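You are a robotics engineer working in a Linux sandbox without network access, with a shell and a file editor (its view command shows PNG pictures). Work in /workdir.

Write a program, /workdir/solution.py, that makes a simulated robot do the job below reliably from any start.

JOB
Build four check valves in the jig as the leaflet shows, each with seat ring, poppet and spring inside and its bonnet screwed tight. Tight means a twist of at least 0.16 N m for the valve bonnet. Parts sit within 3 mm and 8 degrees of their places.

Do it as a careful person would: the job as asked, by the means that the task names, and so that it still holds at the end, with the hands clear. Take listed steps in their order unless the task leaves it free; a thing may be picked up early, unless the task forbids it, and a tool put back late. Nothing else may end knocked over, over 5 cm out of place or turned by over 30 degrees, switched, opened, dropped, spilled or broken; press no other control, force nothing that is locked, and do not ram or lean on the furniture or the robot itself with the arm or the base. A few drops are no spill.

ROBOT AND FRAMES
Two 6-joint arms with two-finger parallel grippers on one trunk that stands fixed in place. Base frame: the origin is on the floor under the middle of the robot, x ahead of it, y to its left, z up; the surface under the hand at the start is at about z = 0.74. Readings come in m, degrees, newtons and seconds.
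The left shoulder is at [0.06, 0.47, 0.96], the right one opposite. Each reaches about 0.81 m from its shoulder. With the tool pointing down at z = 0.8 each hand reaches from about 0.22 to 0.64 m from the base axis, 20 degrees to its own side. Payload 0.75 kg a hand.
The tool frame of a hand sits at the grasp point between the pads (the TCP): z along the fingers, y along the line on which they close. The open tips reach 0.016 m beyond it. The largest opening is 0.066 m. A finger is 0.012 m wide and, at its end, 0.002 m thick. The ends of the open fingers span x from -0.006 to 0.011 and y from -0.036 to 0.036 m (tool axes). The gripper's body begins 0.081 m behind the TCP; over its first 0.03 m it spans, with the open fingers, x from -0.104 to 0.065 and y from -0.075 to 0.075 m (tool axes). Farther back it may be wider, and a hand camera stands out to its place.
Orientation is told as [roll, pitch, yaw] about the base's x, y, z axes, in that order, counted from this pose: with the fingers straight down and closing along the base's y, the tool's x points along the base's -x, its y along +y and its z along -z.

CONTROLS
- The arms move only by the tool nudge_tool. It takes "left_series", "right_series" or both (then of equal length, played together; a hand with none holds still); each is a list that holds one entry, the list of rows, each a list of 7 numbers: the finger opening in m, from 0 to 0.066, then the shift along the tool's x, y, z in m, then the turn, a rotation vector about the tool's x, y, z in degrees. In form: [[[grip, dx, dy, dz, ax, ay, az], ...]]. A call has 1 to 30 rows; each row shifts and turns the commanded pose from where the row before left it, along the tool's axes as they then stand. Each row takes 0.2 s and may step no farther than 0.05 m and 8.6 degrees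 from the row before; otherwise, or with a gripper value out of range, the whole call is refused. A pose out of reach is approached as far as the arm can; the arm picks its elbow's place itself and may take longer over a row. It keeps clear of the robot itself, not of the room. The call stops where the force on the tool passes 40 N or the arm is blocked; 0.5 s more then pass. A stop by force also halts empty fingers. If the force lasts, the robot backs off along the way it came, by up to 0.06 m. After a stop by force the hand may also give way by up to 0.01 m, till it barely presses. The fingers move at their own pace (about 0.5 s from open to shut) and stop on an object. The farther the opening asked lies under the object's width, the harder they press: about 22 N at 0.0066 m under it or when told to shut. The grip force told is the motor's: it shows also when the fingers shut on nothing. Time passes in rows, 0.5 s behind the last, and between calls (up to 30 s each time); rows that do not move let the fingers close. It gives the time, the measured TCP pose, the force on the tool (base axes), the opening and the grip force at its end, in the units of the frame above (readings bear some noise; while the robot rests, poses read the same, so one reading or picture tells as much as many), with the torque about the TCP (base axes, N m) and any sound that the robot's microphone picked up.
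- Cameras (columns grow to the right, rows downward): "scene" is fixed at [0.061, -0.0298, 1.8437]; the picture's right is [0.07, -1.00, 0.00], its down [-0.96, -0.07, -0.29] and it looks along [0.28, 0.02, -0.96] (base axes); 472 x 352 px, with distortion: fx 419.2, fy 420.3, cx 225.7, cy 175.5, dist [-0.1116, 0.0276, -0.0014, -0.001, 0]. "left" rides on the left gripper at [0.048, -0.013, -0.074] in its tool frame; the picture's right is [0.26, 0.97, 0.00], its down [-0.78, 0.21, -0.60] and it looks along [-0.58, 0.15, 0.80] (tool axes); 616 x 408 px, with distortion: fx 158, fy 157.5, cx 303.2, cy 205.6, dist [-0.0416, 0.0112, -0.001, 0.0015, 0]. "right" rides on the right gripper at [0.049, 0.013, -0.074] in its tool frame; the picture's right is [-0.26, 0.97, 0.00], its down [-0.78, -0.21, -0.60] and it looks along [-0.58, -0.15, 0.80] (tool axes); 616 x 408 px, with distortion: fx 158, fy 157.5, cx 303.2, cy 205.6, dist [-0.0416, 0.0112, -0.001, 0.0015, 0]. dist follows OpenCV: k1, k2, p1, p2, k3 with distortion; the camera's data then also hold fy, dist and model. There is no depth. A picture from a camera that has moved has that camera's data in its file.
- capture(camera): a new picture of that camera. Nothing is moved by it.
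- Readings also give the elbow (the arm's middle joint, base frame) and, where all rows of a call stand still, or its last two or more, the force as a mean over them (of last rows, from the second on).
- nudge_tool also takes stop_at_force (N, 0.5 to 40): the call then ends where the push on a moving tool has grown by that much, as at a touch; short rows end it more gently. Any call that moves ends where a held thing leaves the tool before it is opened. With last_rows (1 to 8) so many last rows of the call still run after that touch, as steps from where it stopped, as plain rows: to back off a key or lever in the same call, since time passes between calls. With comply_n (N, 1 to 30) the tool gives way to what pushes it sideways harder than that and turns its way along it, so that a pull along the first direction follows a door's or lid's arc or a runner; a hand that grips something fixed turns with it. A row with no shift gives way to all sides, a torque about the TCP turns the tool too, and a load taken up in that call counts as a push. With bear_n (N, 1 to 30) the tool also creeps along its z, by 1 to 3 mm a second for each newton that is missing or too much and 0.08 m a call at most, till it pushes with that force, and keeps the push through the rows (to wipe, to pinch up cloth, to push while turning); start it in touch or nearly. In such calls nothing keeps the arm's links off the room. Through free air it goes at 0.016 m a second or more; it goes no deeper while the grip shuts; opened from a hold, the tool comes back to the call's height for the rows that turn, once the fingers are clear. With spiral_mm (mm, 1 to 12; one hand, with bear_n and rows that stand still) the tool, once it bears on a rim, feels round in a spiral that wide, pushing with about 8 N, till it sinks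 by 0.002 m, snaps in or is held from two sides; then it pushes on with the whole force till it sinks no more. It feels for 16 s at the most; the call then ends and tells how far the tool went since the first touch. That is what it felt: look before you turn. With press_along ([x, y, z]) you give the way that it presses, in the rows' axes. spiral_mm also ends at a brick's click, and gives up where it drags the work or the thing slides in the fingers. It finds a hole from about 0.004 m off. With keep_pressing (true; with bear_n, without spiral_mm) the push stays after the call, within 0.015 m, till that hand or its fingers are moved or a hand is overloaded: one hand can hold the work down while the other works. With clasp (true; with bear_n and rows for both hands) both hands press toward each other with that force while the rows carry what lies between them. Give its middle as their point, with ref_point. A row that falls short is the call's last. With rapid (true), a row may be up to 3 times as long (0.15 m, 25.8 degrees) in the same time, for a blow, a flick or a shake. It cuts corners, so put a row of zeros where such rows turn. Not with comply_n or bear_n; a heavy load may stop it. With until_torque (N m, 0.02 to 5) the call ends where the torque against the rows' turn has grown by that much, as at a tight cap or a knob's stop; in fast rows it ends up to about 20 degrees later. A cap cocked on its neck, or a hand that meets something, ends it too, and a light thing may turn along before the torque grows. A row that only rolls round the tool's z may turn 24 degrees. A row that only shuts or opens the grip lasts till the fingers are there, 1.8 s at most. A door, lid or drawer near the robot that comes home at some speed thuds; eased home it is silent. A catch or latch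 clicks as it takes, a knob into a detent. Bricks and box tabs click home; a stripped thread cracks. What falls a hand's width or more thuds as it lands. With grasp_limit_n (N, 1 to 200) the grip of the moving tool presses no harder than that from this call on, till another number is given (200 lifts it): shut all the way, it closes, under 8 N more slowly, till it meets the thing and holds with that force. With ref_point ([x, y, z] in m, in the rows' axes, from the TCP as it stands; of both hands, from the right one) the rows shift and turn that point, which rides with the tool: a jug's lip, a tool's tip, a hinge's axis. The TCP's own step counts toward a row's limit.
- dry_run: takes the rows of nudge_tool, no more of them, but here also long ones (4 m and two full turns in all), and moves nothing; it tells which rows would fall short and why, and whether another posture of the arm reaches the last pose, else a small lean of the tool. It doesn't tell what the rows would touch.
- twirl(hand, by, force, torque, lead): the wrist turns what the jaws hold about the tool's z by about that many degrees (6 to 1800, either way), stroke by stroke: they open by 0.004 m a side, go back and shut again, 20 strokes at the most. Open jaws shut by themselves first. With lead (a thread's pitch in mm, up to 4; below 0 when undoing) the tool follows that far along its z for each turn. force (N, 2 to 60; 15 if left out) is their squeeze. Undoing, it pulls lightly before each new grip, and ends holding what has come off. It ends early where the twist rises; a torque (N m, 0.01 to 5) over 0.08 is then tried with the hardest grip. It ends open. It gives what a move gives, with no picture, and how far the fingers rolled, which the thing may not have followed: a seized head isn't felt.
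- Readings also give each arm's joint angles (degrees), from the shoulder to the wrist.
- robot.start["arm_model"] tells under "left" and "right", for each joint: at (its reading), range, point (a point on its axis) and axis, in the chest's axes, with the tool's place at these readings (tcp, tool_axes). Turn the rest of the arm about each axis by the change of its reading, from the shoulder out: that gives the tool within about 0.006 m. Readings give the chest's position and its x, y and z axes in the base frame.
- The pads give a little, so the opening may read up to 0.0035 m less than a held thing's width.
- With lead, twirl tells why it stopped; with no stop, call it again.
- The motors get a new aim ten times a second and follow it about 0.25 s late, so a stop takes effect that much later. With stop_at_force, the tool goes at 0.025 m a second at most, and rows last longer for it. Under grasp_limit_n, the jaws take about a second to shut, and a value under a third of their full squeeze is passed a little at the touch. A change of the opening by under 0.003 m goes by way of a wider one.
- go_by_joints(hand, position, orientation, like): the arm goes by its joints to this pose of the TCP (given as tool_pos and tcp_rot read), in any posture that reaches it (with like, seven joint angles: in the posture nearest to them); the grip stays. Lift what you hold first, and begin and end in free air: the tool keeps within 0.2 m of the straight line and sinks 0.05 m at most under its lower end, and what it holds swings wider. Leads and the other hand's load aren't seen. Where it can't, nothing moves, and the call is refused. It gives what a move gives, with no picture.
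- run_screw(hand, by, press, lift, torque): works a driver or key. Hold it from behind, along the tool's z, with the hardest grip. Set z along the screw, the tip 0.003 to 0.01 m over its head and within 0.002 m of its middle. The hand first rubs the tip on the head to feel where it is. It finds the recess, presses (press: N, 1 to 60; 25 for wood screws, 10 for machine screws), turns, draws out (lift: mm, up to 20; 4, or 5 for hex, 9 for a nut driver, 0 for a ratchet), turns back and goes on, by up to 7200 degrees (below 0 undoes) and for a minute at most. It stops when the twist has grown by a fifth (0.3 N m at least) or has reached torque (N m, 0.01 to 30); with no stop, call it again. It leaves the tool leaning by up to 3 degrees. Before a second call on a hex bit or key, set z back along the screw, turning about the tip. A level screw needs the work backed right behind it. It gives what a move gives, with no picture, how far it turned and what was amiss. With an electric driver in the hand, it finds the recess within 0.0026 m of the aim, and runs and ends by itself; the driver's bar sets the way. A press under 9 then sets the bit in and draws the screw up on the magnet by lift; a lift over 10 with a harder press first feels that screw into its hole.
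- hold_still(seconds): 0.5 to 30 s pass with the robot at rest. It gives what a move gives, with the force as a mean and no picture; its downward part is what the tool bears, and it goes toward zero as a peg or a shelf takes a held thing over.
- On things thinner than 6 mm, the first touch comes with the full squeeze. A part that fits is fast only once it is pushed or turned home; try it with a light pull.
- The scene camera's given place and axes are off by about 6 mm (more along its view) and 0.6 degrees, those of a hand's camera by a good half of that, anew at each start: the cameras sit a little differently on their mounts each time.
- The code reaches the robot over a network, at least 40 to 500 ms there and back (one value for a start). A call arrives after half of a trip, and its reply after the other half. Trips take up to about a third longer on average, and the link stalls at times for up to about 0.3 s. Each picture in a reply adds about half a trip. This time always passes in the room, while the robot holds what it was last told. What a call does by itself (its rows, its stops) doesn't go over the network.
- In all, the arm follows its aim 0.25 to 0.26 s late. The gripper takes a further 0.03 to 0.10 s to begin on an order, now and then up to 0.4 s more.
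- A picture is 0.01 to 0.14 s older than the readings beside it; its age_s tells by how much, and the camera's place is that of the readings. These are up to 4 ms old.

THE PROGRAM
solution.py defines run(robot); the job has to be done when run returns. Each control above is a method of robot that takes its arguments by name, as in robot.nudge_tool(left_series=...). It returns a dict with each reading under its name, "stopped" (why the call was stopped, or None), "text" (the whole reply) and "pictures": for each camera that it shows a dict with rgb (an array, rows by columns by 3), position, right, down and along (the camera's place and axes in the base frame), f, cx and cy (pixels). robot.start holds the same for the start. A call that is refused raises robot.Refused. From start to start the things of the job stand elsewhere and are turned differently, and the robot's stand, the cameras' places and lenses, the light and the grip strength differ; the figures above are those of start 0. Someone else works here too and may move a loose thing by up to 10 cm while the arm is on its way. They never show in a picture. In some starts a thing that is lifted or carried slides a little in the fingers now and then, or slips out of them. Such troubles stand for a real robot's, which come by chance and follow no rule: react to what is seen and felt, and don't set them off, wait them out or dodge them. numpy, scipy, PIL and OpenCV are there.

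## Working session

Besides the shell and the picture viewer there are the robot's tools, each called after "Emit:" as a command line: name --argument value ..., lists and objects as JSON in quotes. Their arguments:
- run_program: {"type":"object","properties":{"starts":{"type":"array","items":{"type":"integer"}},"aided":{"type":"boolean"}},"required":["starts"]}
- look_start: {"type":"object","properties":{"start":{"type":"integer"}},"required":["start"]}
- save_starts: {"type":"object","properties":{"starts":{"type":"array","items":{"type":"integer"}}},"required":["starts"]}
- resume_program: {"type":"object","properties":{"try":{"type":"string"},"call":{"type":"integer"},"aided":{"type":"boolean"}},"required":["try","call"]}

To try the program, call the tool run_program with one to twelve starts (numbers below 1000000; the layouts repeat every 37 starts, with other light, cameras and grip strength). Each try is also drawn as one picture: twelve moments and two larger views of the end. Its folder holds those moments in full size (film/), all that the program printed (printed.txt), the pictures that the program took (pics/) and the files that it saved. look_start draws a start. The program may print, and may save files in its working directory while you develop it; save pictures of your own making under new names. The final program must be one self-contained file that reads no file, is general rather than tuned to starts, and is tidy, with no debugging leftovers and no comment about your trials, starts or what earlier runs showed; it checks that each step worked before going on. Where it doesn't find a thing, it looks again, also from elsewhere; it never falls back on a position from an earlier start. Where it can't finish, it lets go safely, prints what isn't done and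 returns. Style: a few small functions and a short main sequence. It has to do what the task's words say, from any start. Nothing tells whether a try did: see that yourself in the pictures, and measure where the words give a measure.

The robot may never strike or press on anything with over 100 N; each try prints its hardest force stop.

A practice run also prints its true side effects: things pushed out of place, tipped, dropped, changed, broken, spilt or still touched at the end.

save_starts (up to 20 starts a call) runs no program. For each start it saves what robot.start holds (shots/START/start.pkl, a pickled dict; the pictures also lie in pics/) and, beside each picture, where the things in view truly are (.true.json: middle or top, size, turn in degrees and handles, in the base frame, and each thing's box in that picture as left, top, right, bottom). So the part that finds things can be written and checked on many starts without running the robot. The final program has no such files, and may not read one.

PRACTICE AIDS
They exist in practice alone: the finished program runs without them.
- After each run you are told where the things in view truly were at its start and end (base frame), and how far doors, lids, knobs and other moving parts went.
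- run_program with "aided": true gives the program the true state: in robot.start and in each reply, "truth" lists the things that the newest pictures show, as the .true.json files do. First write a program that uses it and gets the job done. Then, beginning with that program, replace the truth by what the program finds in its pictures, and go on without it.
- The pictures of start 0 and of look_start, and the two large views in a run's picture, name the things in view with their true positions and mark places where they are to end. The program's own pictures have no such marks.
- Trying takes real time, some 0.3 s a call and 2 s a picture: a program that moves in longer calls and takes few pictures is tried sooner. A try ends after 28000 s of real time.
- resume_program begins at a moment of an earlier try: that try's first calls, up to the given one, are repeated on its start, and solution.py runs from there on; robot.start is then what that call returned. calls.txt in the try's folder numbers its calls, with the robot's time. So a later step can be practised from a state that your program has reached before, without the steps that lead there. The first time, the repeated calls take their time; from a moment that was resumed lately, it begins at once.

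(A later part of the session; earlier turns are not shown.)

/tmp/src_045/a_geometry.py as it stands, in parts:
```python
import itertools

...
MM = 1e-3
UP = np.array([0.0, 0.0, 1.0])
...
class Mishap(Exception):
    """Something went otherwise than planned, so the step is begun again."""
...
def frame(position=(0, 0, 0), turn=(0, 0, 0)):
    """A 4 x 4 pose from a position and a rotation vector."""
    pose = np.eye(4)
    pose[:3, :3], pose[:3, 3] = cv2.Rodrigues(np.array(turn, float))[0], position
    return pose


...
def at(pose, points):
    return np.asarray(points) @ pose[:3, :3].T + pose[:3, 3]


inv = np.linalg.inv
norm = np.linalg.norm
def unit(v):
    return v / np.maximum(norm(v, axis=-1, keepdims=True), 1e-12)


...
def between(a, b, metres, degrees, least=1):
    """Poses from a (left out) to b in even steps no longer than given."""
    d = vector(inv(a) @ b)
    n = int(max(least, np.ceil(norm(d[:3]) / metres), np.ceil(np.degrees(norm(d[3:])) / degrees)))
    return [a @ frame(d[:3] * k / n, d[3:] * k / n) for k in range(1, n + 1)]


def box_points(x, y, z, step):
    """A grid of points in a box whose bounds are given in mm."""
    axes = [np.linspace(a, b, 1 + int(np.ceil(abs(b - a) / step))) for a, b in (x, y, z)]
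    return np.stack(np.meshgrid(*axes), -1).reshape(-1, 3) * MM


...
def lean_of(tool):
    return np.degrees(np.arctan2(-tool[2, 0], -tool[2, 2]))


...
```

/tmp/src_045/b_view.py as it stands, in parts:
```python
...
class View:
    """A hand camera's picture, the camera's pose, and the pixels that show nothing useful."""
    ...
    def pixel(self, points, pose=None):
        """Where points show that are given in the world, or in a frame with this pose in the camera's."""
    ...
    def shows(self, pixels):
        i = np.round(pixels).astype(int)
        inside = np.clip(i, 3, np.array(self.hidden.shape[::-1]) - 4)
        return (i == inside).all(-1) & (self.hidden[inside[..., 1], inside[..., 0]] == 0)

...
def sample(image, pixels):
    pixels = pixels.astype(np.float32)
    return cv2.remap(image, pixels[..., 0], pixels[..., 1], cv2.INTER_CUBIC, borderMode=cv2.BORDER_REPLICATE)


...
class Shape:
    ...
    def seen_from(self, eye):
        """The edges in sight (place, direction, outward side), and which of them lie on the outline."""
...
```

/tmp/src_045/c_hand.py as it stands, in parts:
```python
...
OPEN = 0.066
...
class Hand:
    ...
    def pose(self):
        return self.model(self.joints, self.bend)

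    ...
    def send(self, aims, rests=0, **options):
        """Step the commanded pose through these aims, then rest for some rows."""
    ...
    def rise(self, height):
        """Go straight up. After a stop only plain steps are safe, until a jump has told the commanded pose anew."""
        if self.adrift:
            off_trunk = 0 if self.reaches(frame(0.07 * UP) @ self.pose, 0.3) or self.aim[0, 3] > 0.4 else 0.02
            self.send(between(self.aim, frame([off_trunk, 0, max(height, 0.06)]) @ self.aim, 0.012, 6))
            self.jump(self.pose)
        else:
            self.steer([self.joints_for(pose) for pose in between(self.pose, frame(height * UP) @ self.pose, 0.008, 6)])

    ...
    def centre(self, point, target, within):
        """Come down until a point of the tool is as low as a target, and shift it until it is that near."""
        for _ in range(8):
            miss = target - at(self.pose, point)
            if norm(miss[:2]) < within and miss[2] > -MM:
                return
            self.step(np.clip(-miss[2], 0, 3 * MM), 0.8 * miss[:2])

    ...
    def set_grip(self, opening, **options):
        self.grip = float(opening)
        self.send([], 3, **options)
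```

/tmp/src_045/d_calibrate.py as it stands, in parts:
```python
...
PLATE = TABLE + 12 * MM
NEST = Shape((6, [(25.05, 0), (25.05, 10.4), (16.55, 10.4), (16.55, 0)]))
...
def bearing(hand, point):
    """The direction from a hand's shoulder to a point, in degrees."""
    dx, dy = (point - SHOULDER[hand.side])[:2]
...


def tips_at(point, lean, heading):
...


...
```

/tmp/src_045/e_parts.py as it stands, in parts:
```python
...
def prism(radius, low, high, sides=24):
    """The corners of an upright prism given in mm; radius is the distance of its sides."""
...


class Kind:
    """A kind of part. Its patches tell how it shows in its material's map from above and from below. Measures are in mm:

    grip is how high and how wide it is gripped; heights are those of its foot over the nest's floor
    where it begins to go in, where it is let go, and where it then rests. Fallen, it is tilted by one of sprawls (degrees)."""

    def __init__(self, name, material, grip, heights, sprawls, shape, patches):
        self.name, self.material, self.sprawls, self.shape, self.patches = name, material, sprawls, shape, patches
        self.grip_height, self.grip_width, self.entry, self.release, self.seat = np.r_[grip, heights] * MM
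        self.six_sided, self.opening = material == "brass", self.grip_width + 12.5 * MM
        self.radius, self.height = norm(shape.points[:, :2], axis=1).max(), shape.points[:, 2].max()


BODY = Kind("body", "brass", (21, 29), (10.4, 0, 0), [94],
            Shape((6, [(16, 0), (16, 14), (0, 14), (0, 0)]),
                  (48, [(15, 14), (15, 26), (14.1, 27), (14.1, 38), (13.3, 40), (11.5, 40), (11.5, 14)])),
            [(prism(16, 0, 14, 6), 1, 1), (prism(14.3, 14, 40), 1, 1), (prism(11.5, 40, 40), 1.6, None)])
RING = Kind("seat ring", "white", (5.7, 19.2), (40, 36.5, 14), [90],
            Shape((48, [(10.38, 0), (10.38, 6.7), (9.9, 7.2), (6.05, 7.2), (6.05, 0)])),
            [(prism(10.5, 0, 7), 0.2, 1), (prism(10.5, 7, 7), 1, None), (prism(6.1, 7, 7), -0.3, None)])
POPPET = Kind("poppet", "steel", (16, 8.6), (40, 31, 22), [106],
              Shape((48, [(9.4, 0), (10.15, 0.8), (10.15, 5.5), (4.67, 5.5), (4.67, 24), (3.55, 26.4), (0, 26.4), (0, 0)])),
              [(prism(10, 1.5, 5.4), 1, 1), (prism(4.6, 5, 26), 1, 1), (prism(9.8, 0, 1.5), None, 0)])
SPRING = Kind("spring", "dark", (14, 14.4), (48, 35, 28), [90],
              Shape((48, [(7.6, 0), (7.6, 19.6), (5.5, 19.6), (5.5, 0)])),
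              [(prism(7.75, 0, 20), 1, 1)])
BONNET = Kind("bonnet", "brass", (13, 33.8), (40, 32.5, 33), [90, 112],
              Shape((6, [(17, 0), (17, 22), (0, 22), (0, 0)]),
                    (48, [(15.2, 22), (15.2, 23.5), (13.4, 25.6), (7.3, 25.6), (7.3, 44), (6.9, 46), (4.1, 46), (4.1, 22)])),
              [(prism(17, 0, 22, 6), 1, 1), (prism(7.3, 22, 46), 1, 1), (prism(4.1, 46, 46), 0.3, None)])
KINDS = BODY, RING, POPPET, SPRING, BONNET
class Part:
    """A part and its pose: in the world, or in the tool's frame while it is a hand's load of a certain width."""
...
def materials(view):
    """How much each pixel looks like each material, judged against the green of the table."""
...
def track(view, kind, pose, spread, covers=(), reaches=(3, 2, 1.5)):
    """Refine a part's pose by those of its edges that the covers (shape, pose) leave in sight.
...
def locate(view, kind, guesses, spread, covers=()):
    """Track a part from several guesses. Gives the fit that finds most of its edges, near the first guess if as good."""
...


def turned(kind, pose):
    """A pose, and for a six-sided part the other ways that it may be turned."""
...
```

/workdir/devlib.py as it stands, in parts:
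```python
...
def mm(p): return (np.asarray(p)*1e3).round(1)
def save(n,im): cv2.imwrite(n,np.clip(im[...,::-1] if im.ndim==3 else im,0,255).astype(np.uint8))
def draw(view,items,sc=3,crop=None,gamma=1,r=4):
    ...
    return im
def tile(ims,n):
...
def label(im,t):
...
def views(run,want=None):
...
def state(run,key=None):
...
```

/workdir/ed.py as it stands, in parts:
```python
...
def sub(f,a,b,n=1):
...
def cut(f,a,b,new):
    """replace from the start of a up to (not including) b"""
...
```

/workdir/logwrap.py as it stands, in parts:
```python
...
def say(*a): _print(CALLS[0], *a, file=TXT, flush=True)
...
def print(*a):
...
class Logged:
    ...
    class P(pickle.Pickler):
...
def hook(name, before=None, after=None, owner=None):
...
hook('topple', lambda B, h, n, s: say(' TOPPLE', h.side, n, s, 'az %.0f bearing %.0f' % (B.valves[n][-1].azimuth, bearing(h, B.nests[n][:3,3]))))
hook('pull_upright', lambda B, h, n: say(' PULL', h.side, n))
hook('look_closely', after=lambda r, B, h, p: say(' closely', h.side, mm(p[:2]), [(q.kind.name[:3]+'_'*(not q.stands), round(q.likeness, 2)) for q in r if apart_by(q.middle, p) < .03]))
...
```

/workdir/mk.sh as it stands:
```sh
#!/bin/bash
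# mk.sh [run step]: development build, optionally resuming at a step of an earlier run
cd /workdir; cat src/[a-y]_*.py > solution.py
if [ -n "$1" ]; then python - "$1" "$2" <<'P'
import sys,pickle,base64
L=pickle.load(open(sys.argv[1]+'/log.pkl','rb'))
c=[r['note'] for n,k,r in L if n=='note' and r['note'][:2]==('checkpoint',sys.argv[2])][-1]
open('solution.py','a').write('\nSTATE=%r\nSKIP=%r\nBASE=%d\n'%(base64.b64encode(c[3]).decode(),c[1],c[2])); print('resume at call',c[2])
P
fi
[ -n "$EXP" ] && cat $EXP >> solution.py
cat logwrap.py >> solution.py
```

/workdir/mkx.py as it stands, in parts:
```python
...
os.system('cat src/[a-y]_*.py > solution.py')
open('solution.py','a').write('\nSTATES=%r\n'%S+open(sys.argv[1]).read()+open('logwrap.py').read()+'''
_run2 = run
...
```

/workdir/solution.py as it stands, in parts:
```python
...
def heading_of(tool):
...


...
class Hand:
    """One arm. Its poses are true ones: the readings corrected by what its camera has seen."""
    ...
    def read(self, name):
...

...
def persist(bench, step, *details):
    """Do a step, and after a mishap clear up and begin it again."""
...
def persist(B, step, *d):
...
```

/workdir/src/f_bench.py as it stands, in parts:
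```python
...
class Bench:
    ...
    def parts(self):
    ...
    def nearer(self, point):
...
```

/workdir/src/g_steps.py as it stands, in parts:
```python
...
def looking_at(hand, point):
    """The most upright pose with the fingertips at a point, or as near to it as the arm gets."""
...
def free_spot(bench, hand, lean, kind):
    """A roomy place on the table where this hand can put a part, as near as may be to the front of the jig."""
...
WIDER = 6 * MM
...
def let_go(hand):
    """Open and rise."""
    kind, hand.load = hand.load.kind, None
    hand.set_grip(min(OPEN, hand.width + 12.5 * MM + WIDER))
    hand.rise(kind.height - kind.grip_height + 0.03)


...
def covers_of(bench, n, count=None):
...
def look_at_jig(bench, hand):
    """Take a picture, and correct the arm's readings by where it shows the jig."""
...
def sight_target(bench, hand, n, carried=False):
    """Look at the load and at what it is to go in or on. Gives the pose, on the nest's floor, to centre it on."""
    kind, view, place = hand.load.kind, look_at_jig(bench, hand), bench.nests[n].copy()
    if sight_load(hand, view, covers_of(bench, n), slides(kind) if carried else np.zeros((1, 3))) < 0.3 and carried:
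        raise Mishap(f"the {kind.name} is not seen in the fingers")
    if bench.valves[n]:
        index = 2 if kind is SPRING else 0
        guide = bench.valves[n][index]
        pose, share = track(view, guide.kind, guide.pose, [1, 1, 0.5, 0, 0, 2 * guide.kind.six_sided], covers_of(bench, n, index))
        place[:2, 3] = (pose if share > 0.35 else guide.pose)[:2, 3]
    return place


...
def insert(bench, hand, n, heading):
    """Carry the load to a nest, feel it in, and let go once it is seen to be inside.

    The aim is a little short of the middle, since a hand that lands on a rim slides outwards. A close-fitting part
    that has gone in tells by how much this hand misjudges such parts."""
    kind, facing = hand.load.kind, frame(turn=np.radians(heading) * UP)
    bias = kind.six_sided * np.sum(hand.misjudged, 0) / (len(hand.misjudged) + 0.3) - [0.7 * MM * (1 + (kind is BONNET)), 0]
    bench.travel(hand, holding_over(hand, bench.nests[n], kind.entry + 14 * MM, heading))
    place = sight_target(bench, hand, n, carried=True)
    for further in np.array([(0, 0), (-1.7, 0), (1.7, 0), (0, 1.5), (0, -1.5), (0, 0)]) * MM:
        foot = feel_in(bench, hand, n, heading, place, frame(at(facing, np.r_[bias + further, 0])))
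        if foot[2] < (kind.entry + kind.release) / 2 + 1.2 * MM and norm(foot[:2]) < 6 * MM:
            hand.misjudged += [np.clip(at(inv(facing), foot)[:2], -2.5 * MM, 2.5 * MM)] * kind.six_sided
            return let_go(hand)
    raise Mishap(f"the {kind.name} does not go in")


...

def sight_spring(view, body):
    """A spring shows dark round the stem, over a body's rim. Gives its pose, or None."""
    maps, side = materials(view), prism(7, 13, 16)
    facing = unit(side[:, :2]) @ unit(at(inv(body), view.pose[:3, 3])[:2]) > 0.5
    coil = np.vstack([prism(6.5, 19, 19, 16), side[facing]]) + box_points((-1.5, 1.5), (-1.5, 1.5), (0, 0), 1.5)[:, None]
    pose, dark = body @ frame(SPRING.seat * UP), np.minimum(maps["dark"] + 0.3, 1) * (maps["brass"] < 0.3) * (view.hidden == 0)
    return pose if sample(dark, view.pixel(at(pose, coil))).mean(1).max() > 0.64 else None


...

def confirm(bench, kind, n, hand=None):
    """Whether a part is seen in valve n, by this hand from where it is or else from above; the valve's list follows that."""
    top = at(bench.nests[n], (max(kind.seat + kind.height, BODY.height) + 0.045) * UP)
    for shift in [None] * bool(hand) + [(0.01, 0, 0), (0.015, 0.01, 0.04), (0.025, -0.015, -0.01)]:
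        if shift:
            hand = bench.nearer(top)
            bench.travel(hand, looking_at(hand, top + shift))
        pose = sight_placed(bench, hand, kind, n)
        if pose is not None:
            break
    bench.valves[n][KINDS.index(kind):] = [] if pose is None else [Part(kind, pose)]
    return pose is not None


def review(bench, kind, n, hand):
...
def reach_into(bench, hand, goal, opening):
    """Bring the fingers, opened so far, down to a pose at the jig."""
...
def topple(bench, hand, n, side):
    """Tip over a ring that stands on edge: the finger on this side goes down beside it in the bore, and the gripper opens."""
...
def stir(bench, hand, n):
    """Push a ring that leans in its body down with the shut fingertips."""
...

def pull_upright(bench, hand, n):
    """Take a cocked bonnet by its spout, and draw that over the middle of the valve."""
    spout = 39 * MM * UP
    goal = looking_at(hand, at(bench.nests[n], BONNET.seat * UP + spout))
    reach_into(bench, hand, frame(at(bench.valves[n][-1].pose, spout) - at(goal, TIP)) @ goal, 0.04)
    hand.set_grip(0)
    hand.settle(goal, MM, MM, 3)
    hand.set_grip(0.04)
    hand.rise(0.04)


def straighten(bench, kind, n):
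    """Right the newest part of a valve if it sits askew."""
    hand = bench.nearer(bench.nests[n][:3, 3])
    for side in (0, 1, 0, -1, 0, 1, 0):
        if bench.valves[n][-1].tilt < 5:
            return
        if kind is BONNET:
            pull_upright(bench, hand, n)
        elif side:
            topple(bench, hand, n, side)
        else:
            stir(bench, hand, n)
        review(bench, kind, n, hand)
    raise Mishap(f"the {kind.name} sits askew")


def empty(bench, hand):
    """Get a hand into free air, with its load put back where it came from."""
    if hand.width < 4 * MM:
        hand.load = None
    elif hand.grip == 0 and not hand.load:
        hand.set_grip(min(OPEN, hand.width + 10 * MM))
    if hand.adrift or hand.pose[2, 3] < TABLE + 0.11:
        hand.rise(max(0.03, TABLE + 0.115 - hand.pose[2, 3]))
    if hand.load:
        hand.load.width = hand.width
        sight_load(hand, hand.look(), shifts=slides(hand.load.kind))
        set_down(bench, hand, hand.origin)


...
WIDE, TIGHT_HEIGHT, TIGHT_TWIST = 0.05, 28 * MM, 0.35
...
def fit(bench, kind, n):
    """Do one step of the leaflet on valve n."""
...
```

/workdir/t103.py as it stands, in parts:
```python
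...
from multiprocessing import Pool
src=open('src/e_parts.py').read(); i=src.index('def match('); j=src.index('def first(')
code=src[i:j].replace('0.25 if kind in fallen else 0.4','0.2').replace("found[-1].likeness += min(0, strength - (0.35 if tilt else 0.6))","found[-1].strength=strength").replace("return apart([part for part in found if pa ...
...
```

```bash
cd /workdir && cat > t139.py <<'E'
from devlib import *
def cocked_over(view, nest):
    spots = box_points((-13, 13), (-13, 13), (45, 45), 0.7)
    foot = nest @ frame(36 * MM * UP)
    lip, hole = (sample(view.rgb[..., 0], view.pixel(at(foot, spots[:, None] + prism(r, 0, 0, 12)[:12]))) for r in (5.6, 2.5))
    k=np.argmax(lip.min(1)+lip.mean(1) - 2*hole.mean(1))
    return foot @ frame(turn=np.cross(UP, unit(spots[k])))
ims=[]
for run,n,calls in (('45:38',1,range(1132,1142)),('45:40',0,range(965,979)),('45:43',0,range(941,955)),('45:44',2,range(664,674)),('45:47',2,range(1158,1168)),('45:39',None,[])):
    if n is None: continue
    B=state(run,'fit bonnet %d'%n)
    for v in views(run,set(calls)):
        j=[x for x in v.notes if x[0]=='jig']
        if not j: continue
        v.pose=B.jig@inv(j[0][1]); t=time.time()
        g=cocked_over(v,B.nests[n]); pose,share=locate(v,BONNET,turned(BONNET,g),[1,1,1,4,4,15],covers_of(B,n,4))
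        q=inv(B.nests[n])@pose; P=Part(BONNET,q)
        print(run,v.call,'guess tilt %.0f az %.0f'%(Part(BONNET,g).tilt,Part(BONNET,g).azimuth),'fit',mm(q[:3,3]),'tilt %.1f az %.0f share %.2f'%(P.tilt,Part(BONNET,pose).azimuth,share),'%.1fs'%(time.time()-t))
        e,o=BONNET.shape.seen_from(at(inv(pose),v.pose[:3,3])); u=v.pixel(at(B.nests[n],.06*UP))
        ims.append(label(draw(v,[(v.pixel(at(pose,e[:,:3])),(255,0,0))],2.2,(int(u[0])-50,int(u[1])-50,100,100),r=2),'%s %.2f'%(run,share)))
save('v/a.png',tile(ims,5))
E
python t139.py
```

```text
45:38 1132 guess tilt 14 az 4 fit [ 0.1  0.2 35.7] tilt 13.7 az 4 share 0.80 0.2s
45:38 1135 guess tilt 13 az 8 fit [ 0.2  0.3 36.1] tilt 13.9 az 6 share 0.75 0.2s
45:38 1138 guess tilt 13 az 8 fit [ 0.3  0.3 36. ] tilt 13.8 az 5 share 0.74 0.1s
45:38 1141 guess tilt 14 az 4 fit [ 0.2  0.2 36.1] tilt 14.0 az 6 share 0.74 0.2s
45:40 965 guess tilt 17 az 160 fit [ 0.2 -0.  36. ] tilt 16.4 az 163 share 0.22 0.2s
45:40 972 guess tilt 16 az -18 fit [ 0.1 -0.1 36.1] tilt 16.6 az -20 share 0.22 0.2s
45:40 975 guess tilt 9 az 107 fit [ 0.1 -0.3 36.2] tilt 10.5 az 114 share 0.36 0.2s
45:40 978 guess tilt 16 az 84 fit [ 0.6  0.1 36.2] tilt 15.9 az 86 share 0.46 0.2s
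45:43 941 guess tilt 13 az 54 fit [-0.8  0.3 35.9] tilt 14.0 az 50 share 0.71 0.2s
45:43 948 guess tilt 13 az 43 fit [-1.  -0.  36.1] tilt 13.7 az 47 share 0.80 0.2s
45:43 951 guess tilt 12 az 46 fit [-1.   0.2 36.1] tilt 13.8 az 47 share 0.77 0.2s
45:43 954 guess tilt 13 az 43 fit [-1.   0.  36.1] tilt 13.8 az 46 share 0.79 0.2s
45:44 664 guess tilt 13 az 56 fit [-0.3 -0.1 36. ] tilt 13.9 az 53 share 0.77 0.2s
45:44 667 guess tilt 13 az 56 fit [-0.1 -0.1 36. ] tilt 14.0 az 54 share 0.77 0.2s
45:44 670 guess tilt 14 az 54 fit [-0.4 -0.  36. ] tilt 14.4 az 53 share 0.76 0.1s
45:44 673 guess tilt 13 az 56 fit [-0.3 -0.2 35.9] tilt 14.0 az 54 share 0.73 0.1s
45:47 1158 guess tilt 16 az 148 fit [-0.3 -0.  36.1] tilt 15.7 az 148 share 0.69 0.1s
45:47 1161 guess tilt 16 az 148 fit [-0.1  0.5 35.9] tilt 14.8 az 147 share 0.72 0.1s
45:47 1164 guess tilt 15 az 147 fit [ 0.   0.2 35.9] tilt 14.9 az 149 share 0.81 0.1s
45:47 1167 guess tilt 15 az 151 fit [-0.2  0.3 35.9] tilt 14.8 az 147 share 0.72 0.1s
```

View /workdir/v/a.png

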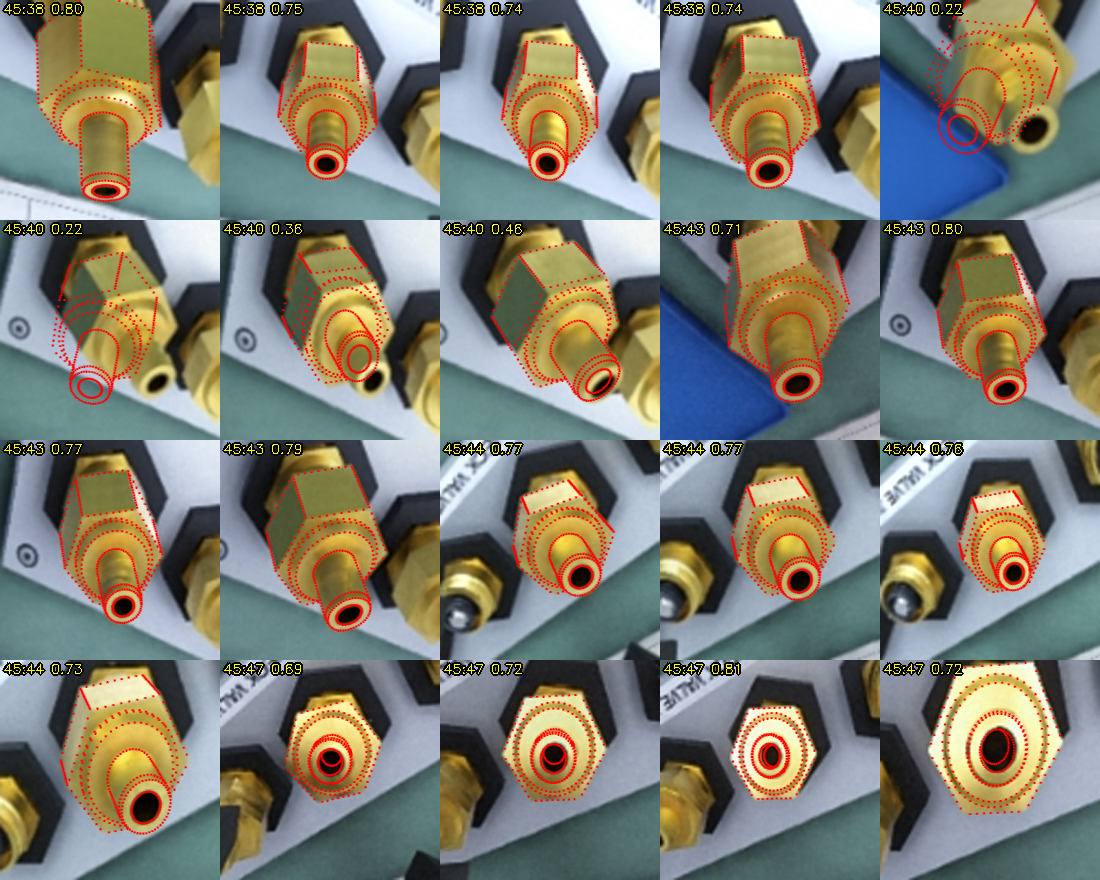

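```bash
cd /workdir && cp -r src /tmp/src_045b && python - <<'E'
from ed import *
e='src/e_parts.py'; g='src/g_steps.py'; c='src/c_hand.py'
sub(e,'''    grip is how high and how wide it is gripped; heights are those of its foot over the nest's floor
    where it begins to go in, where it is let go, and where it then rests. Fallen, it is tilted by one of sprawls (degrees)."""''',
'''    grip is how high and how wide it is gripped; heights are those of its foot over the nest's floor where it begins to go in,
    where it is past all that it may catch on, where it is let go, and where it then rests. Fallen, it is tilted by one of sprawls (degrees)."""''')
sub(e,'self.grip_width, self.entry, self.release, self.seat =','self.grip_width, self.entry, self.inside, self.release, self.seat =')
sub(e,'(10.4, 0, 0), [94]','(10.4, 6.4, 0, 0), [94]')
sub(e,'(40, 36.5, 14)','(40, 39.45, 36.5, 14)')
sub(e,'(40, 31, 22)','(40, 37, 32, 22)')
sub(e,'(48, 35, 28)','(48, 43, 36.5, 28)')
sub(e,'(40, 32.5, 33)','(40, 34.9, 32.5, 33)')
sub(g,'''    """Open and rise."""
    kind, hand.load = hand.load.kind, None
    hand.set_grip(min(OPEN, hand.width + 12.5 * MM + WIDER))''','''    """Open and rise. Round a thin part the fingers open less, lest they take hold of a body's bore from within."""
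    kind, hand.load = hand.load.kind, None
    hand.set_grip(min(OPEN, hand.width + 12.5 * MM + WIDER, 1.85 * hand.width))''')
sub(g,'''        index = 2 if kind is SPRING else 0
''','''        index = 2 if kind is SPRING and at(hand.pose, hand.load.pose[:3, 3])[2] > PLATE + kind.inside else 0
''')
sub(g,'''    The aim is a little short of the middle, since a hand that lands on a rim slides outwards. A close-fitting part
    that has gone in tells by how much this hand misjudges such parts."""''','''    The aim is a little short of the middle, since a hand that lands on a rim slides outwards. A close-fitting part
    that has gone in tells by how much this hand misjudges such parts. A spring is centred for the pocket in the bonnet."""''')
sub(g,'''        if foot[2] < (kind.entry + kind.release) / 2 + 1.2 * MM and norm(foot[:2]) < 6 * MM:
            hand.misjudged += [np.clip(at(inv(facing), foot)[:2], -2.5 * MM, 2.5 * MM)] * kind.six_sided
''','''        if foot[2] < kind.inside and norm(foot[:2]) < 6 * MM:
            hand.misjudged += [np.clip(at(inv(facing), foot)[:2], -2.5 * MM, 2.5 * MM)] * kind.six_sided
            if kind is SPRING:
                point = hand.load.pose[:3, 3]
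                hand.centre(point, at(hand.pose, point) - foot * [1, 1, 0], 0.6 * MM)
''')
cut(g,'def sight_spring(view, body):','def confirm(','''def strongest(view, image, points):
    """The mean of an image over these points, with the small level shift that makes it greatest."""
    return sample(image, view.pixel(points + box_points((-1.5, 1.5), (-1.5, 1.5), (0, 0), 1.5)[:, None])).mean(1).max()


def sight_spring(view, body):
    """A spring shows dark round the stem, over a body's rim. Gives its pose, or None."""
    maps, side = materials(view), prism(7, 13, 16)
    facing = unit(side[:, :2]) @ unit(at(inv(body), view.pose[:3, 3])[:2]) > 0.5
    pose, dark = body @ frame(SPRING.seat * UP), np.minimum(maps["dark"] + 0.3, 1) * (maps["brass"] < 0.3) * (view.hidden == 0)
    return pose if strongest(view, dark, at(pose, np.vstack([prism(6.5, 19, 19, 16), side[facing]]))) > 0.64 else None


def cocked_on(view, nest):
    """The pose of a bonnet that is cocked on a valve, guessed from where the dark hole of its spout shows."""
    foot, axes = nest @ frame(36 * MM * UP), unit(box_points((-22, 22), (-22, 22), (45, 45), 0.7))
    lip, hole = (sample(view.rgb[..., 0], view.pixel(at(foot, BONNET.height * axes[:, None] + prism(radius, 0, 0, 12))))
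                 for radius in (5.6, 2.5))
    return foot @ frame(turn=np.cross(UP, axes[np.argmax(lip.min(1) + lip.mean(1) - 2 * hole.mean(1))]))


def sight_placed(bench, hand, kind, n):
    """Look for a part on top of valve n; a bonnet may be set on, screwed down or cocked. Gives its pose, or None."""
    view, nest, covers = look_at_jig(bench, hand), bench.nests[n], covers_of(bench, n, KINDS.index(kind))
    if kind in (RING, SPRING):
        return (sight_ring if kind is RING else sight_spring)(view, bench.valves[n][0].pose)
    heights = [30.5 * MM, TIGHT_HEIGHT, kind.seat] if kind is BONNET else [kind.seat]
    guesses = [pose for height in heights for pose in turned(kind, nest @ frame(height * UP))]
    pose, share = locate(view, kind, guesses, [1, 1, 2, 0, 0, 15 * kind.six_sided], covers)
    if kind is POPPET and strongest(view, materials(view)["white"], at(pose, prism(3, 22, 26, 8))) < 0.9:
        return None
    if kind is BONNET and share < 0.62:
        cocked = locate(view, kind, turned(kind, cocked_on(view, nest)), [1, 1, 1, 4, 4, 15], covers)
        pose, share = max((pose, share), cocked, key=lambda fit: fit[1] - 0.05 * (fit is cocked))
    return pose if share > (0.55 if kind is BONNET else 0.48) else None


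''')
cut(g,'def pull_upright(','def empty(','''def take_off(bench, hand, n):
    """Lift a cocked bonnet off by its spout, and stand it on the table."""
    bonnet = bench.valves[n][-1]
    goal = looking_at(hand, at(bonnet.pose, 37 * MM * UP))
    lean = lean_of(goal)
    reach_into(bench, hand, goal, 0.034)
    hand.set_grip(0)
    spot = free_spot(bench, hand, lean, BONNET)
    hand.load = Part(BONNET, inv(hand.pose) @ bench.valves[n].pop().pose, width=hand.width)
    hand.origin = tips_at(spot + 37 * MM * UP, lean, bearing(hand, spot))
    empty(bench, hand)


def straighten(bench, kind, n):
    """Right a ring that sits askew in its body; a cocked bonnet is taken off, to be set on anew."""
    hand = bench.nearer(bench.nests[n][:3, 3])
    for side in (0, 1, 0, -1, 0, 1, 0):
        if bench.valves[n][-1].tilt < 5:
            return
        if kind is BONNET:
            take_off(bench, hand, n)
            break
        topple(bench, hand, n, side) if side else stir(bench, hand, n)
        review(bench, kind, n, hand)
    raise Mishap(f"the {kind.name} sat askew")


''')
sub(g,'''        topple(bench, hand, n, side) if side else stir(bench, hand, n)
''','''        if side:
            topple(bench, hand, n, side)
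        else:
            stir(bench, hand, n)
''')
sub(c,'''            self.send(between(self.aim, frame([off_trunk, 0, max(height, 0.06)]) @ self.aim, 0.012, 6))
''','''            with contextlib.suppress(Stopped):
                self.send(between(self.aim, frame([off_trunk, 0, max(height, 0.06)]) @ self.aim, 0.012, 6))
''')
sub('src/a_geometry.py','import itertools','import contextlib\nimport itertools')
sub('logwrap.py',"hook('pull_upright', lambda B, h, n: say(' PULL', h.side, n))","hook('take_off', lambda B, h, n: say(' TAKEOFF', h.side, n))")
E
cat > t140.py <<'E'
from devlib import *
D=pickle.load(open('/tmp/pop.pkl','rb'))
def mk(d):
    v=View.__new__(View); v.__dict__.update(d[6]); v.rgb=v.rgb.astype(np.float32); return v
R=[]
for d in D:
    v=mk(d); pose,share=track(v,POPPET,d[5]@frame(POPPET.seat*UP),[1,1,2,0,0,0],[(NEST,d[5]),(BODY.shape,d[5])])
    R.append((d[3],share,strongest(v,materials(v)['white'],at(pose,prism(3,22,26,8)))))
R=np.array(R); print(np.sort(R[R[:,0]==1,2])[:8], np.sort(R[R[:,0]==1,1])[:8]); print(R[(R[:,0]==0)&(R[:,1]>.4)].round(2))
E
python t140.py; sed -i 's/g=cocked_over/g=cocked_on/' t139.py; python t139.py | cut -c1-120 | sed -n '1p;5,9p;13p;17p'
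```

```text
[0.9813 1.206  1.2753 1.3244 1.3547 1.3677 1.4244 1.461 ] [0.3234 0.3333 0.5226 0.5484 0.559  0.5669 0.5723 0.5732]
[[0.   0.41 0.15]
 [0.   0.4  0.36]
 [0.   0.44 0.36]
 [0.   0.44 0.31]
 [0.   0.44 0.86]
 [0.   0.41 1.71]
 [0.   0.41 1.76]
 [0.   0.48 1.47]
 [0.   0.43 0.16]
 [0.   0.42 1.02]
 [0.   0.41 0.21]
 [0.   0.44 1.77]
 [0.   0.42 1.06]
 [0.   0.47 0.25]
 [0.   0.4  0.11]
 [0.   0.43 0.29]
 [0.   0.42 0.32]
 [0.   0.45 0.24]
 [0.   0.48 0.11]
 [0.   0.41 0.17]
 [0.   0.42 0.11]
 [0.   0.4  0.4 ]
 [0.   0.42 0.15]
 [0.   0.4  0.2 ]
 [0.   0.41 0.09]
 [0.   0.42 0.39]
 [0.   0.67 1.85]
 [0.   0.46 0.69]
 [0.   0.41 0.25]]
45:38 1132 guess tilt 14 az 5 fit [ 0.1  0.1 35.6] tilt 13.6 az 4 share 0.80 0.2s
45:40 965 guess tilt 22 az 87 fit [ 0.5  0.4 35.4] tilt 21.8 az 84 share 0.67 0.2s
45:40 972 guess tilt 21 az 82 fit [ 0.1  0.2 36. ] tilt 21.1 az 84 share 0.75 0.2s
45:40 975 guess tilt 21 az 85 fit [ 0.1  0.3 36. ] tilt 21.1 az 83 share 0.74 0.2s
45:40 978 guess tilt 22 az 85 fit [ 0.1  0.1 36. ] tilt 21.3 az 83 share 0.75 0.2s
45:43 941 guess tilt 13 az 51 fit [-0.8  0.3 35.8] tilt 14.1 az 50 share 0.71 0.2s
45:44 664 guess tilt 14 az 54 fit [-0.3 -0.1 36. ] tilt 13.8 az 53 share 0.78 0.2s
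45:47 1158 guess tilt 16 az 149 fit [-0.3 -0.  36.1] tilt 15.6 az 147 share 0.71 0.1s
```

```bash
cd /workdir && cat > xd.py <<'E'
CAP=8; LIMIT=1500; NOSCREW=1
PROVOKE=[None]; OLD=[0]
_centre=Hand.centre
def centre(hand, point, target, within):
    if hand.load and hand.load.kind is SPRING and PROVOKE[0] is not None:
        a=np.radians(heading_of(hand.pose)+PROVOKE[0]); target=target+2.6*MM*np.array([np.cos(a),np.sin(a),0])
    return _centre(hand, point, target, within)
Hand.centre=centre
_insert=insert
def insert(bench, hand, n, heading):
    BONNET.inside=37.45*MM if OLD[0] and hand.load.kind is BONNET else 34.9*MM
    if hand.load.kind is BONNET: OLD[0]=0
    return _insert(bench, hand, n, heading)
def build(bench):
    persist(bench, survey)
    ns=np.argsort([abs(nest[1, 3]) for nest in bench.nests])[:3]
    for kind in KINDS:
        for i,n in enumerate(ns):
            PROVOKE[0]=[180,int(bench.jig[1,3]*1e4)%4*90,None][i]; OLD[0]=i==0
            persist(bench, fit, kind, n)
E
EXP=xd.py ./mk.sh && python -c "import ast;ast.parse(open('solution.py').read())"
```

```text
(no output)
```

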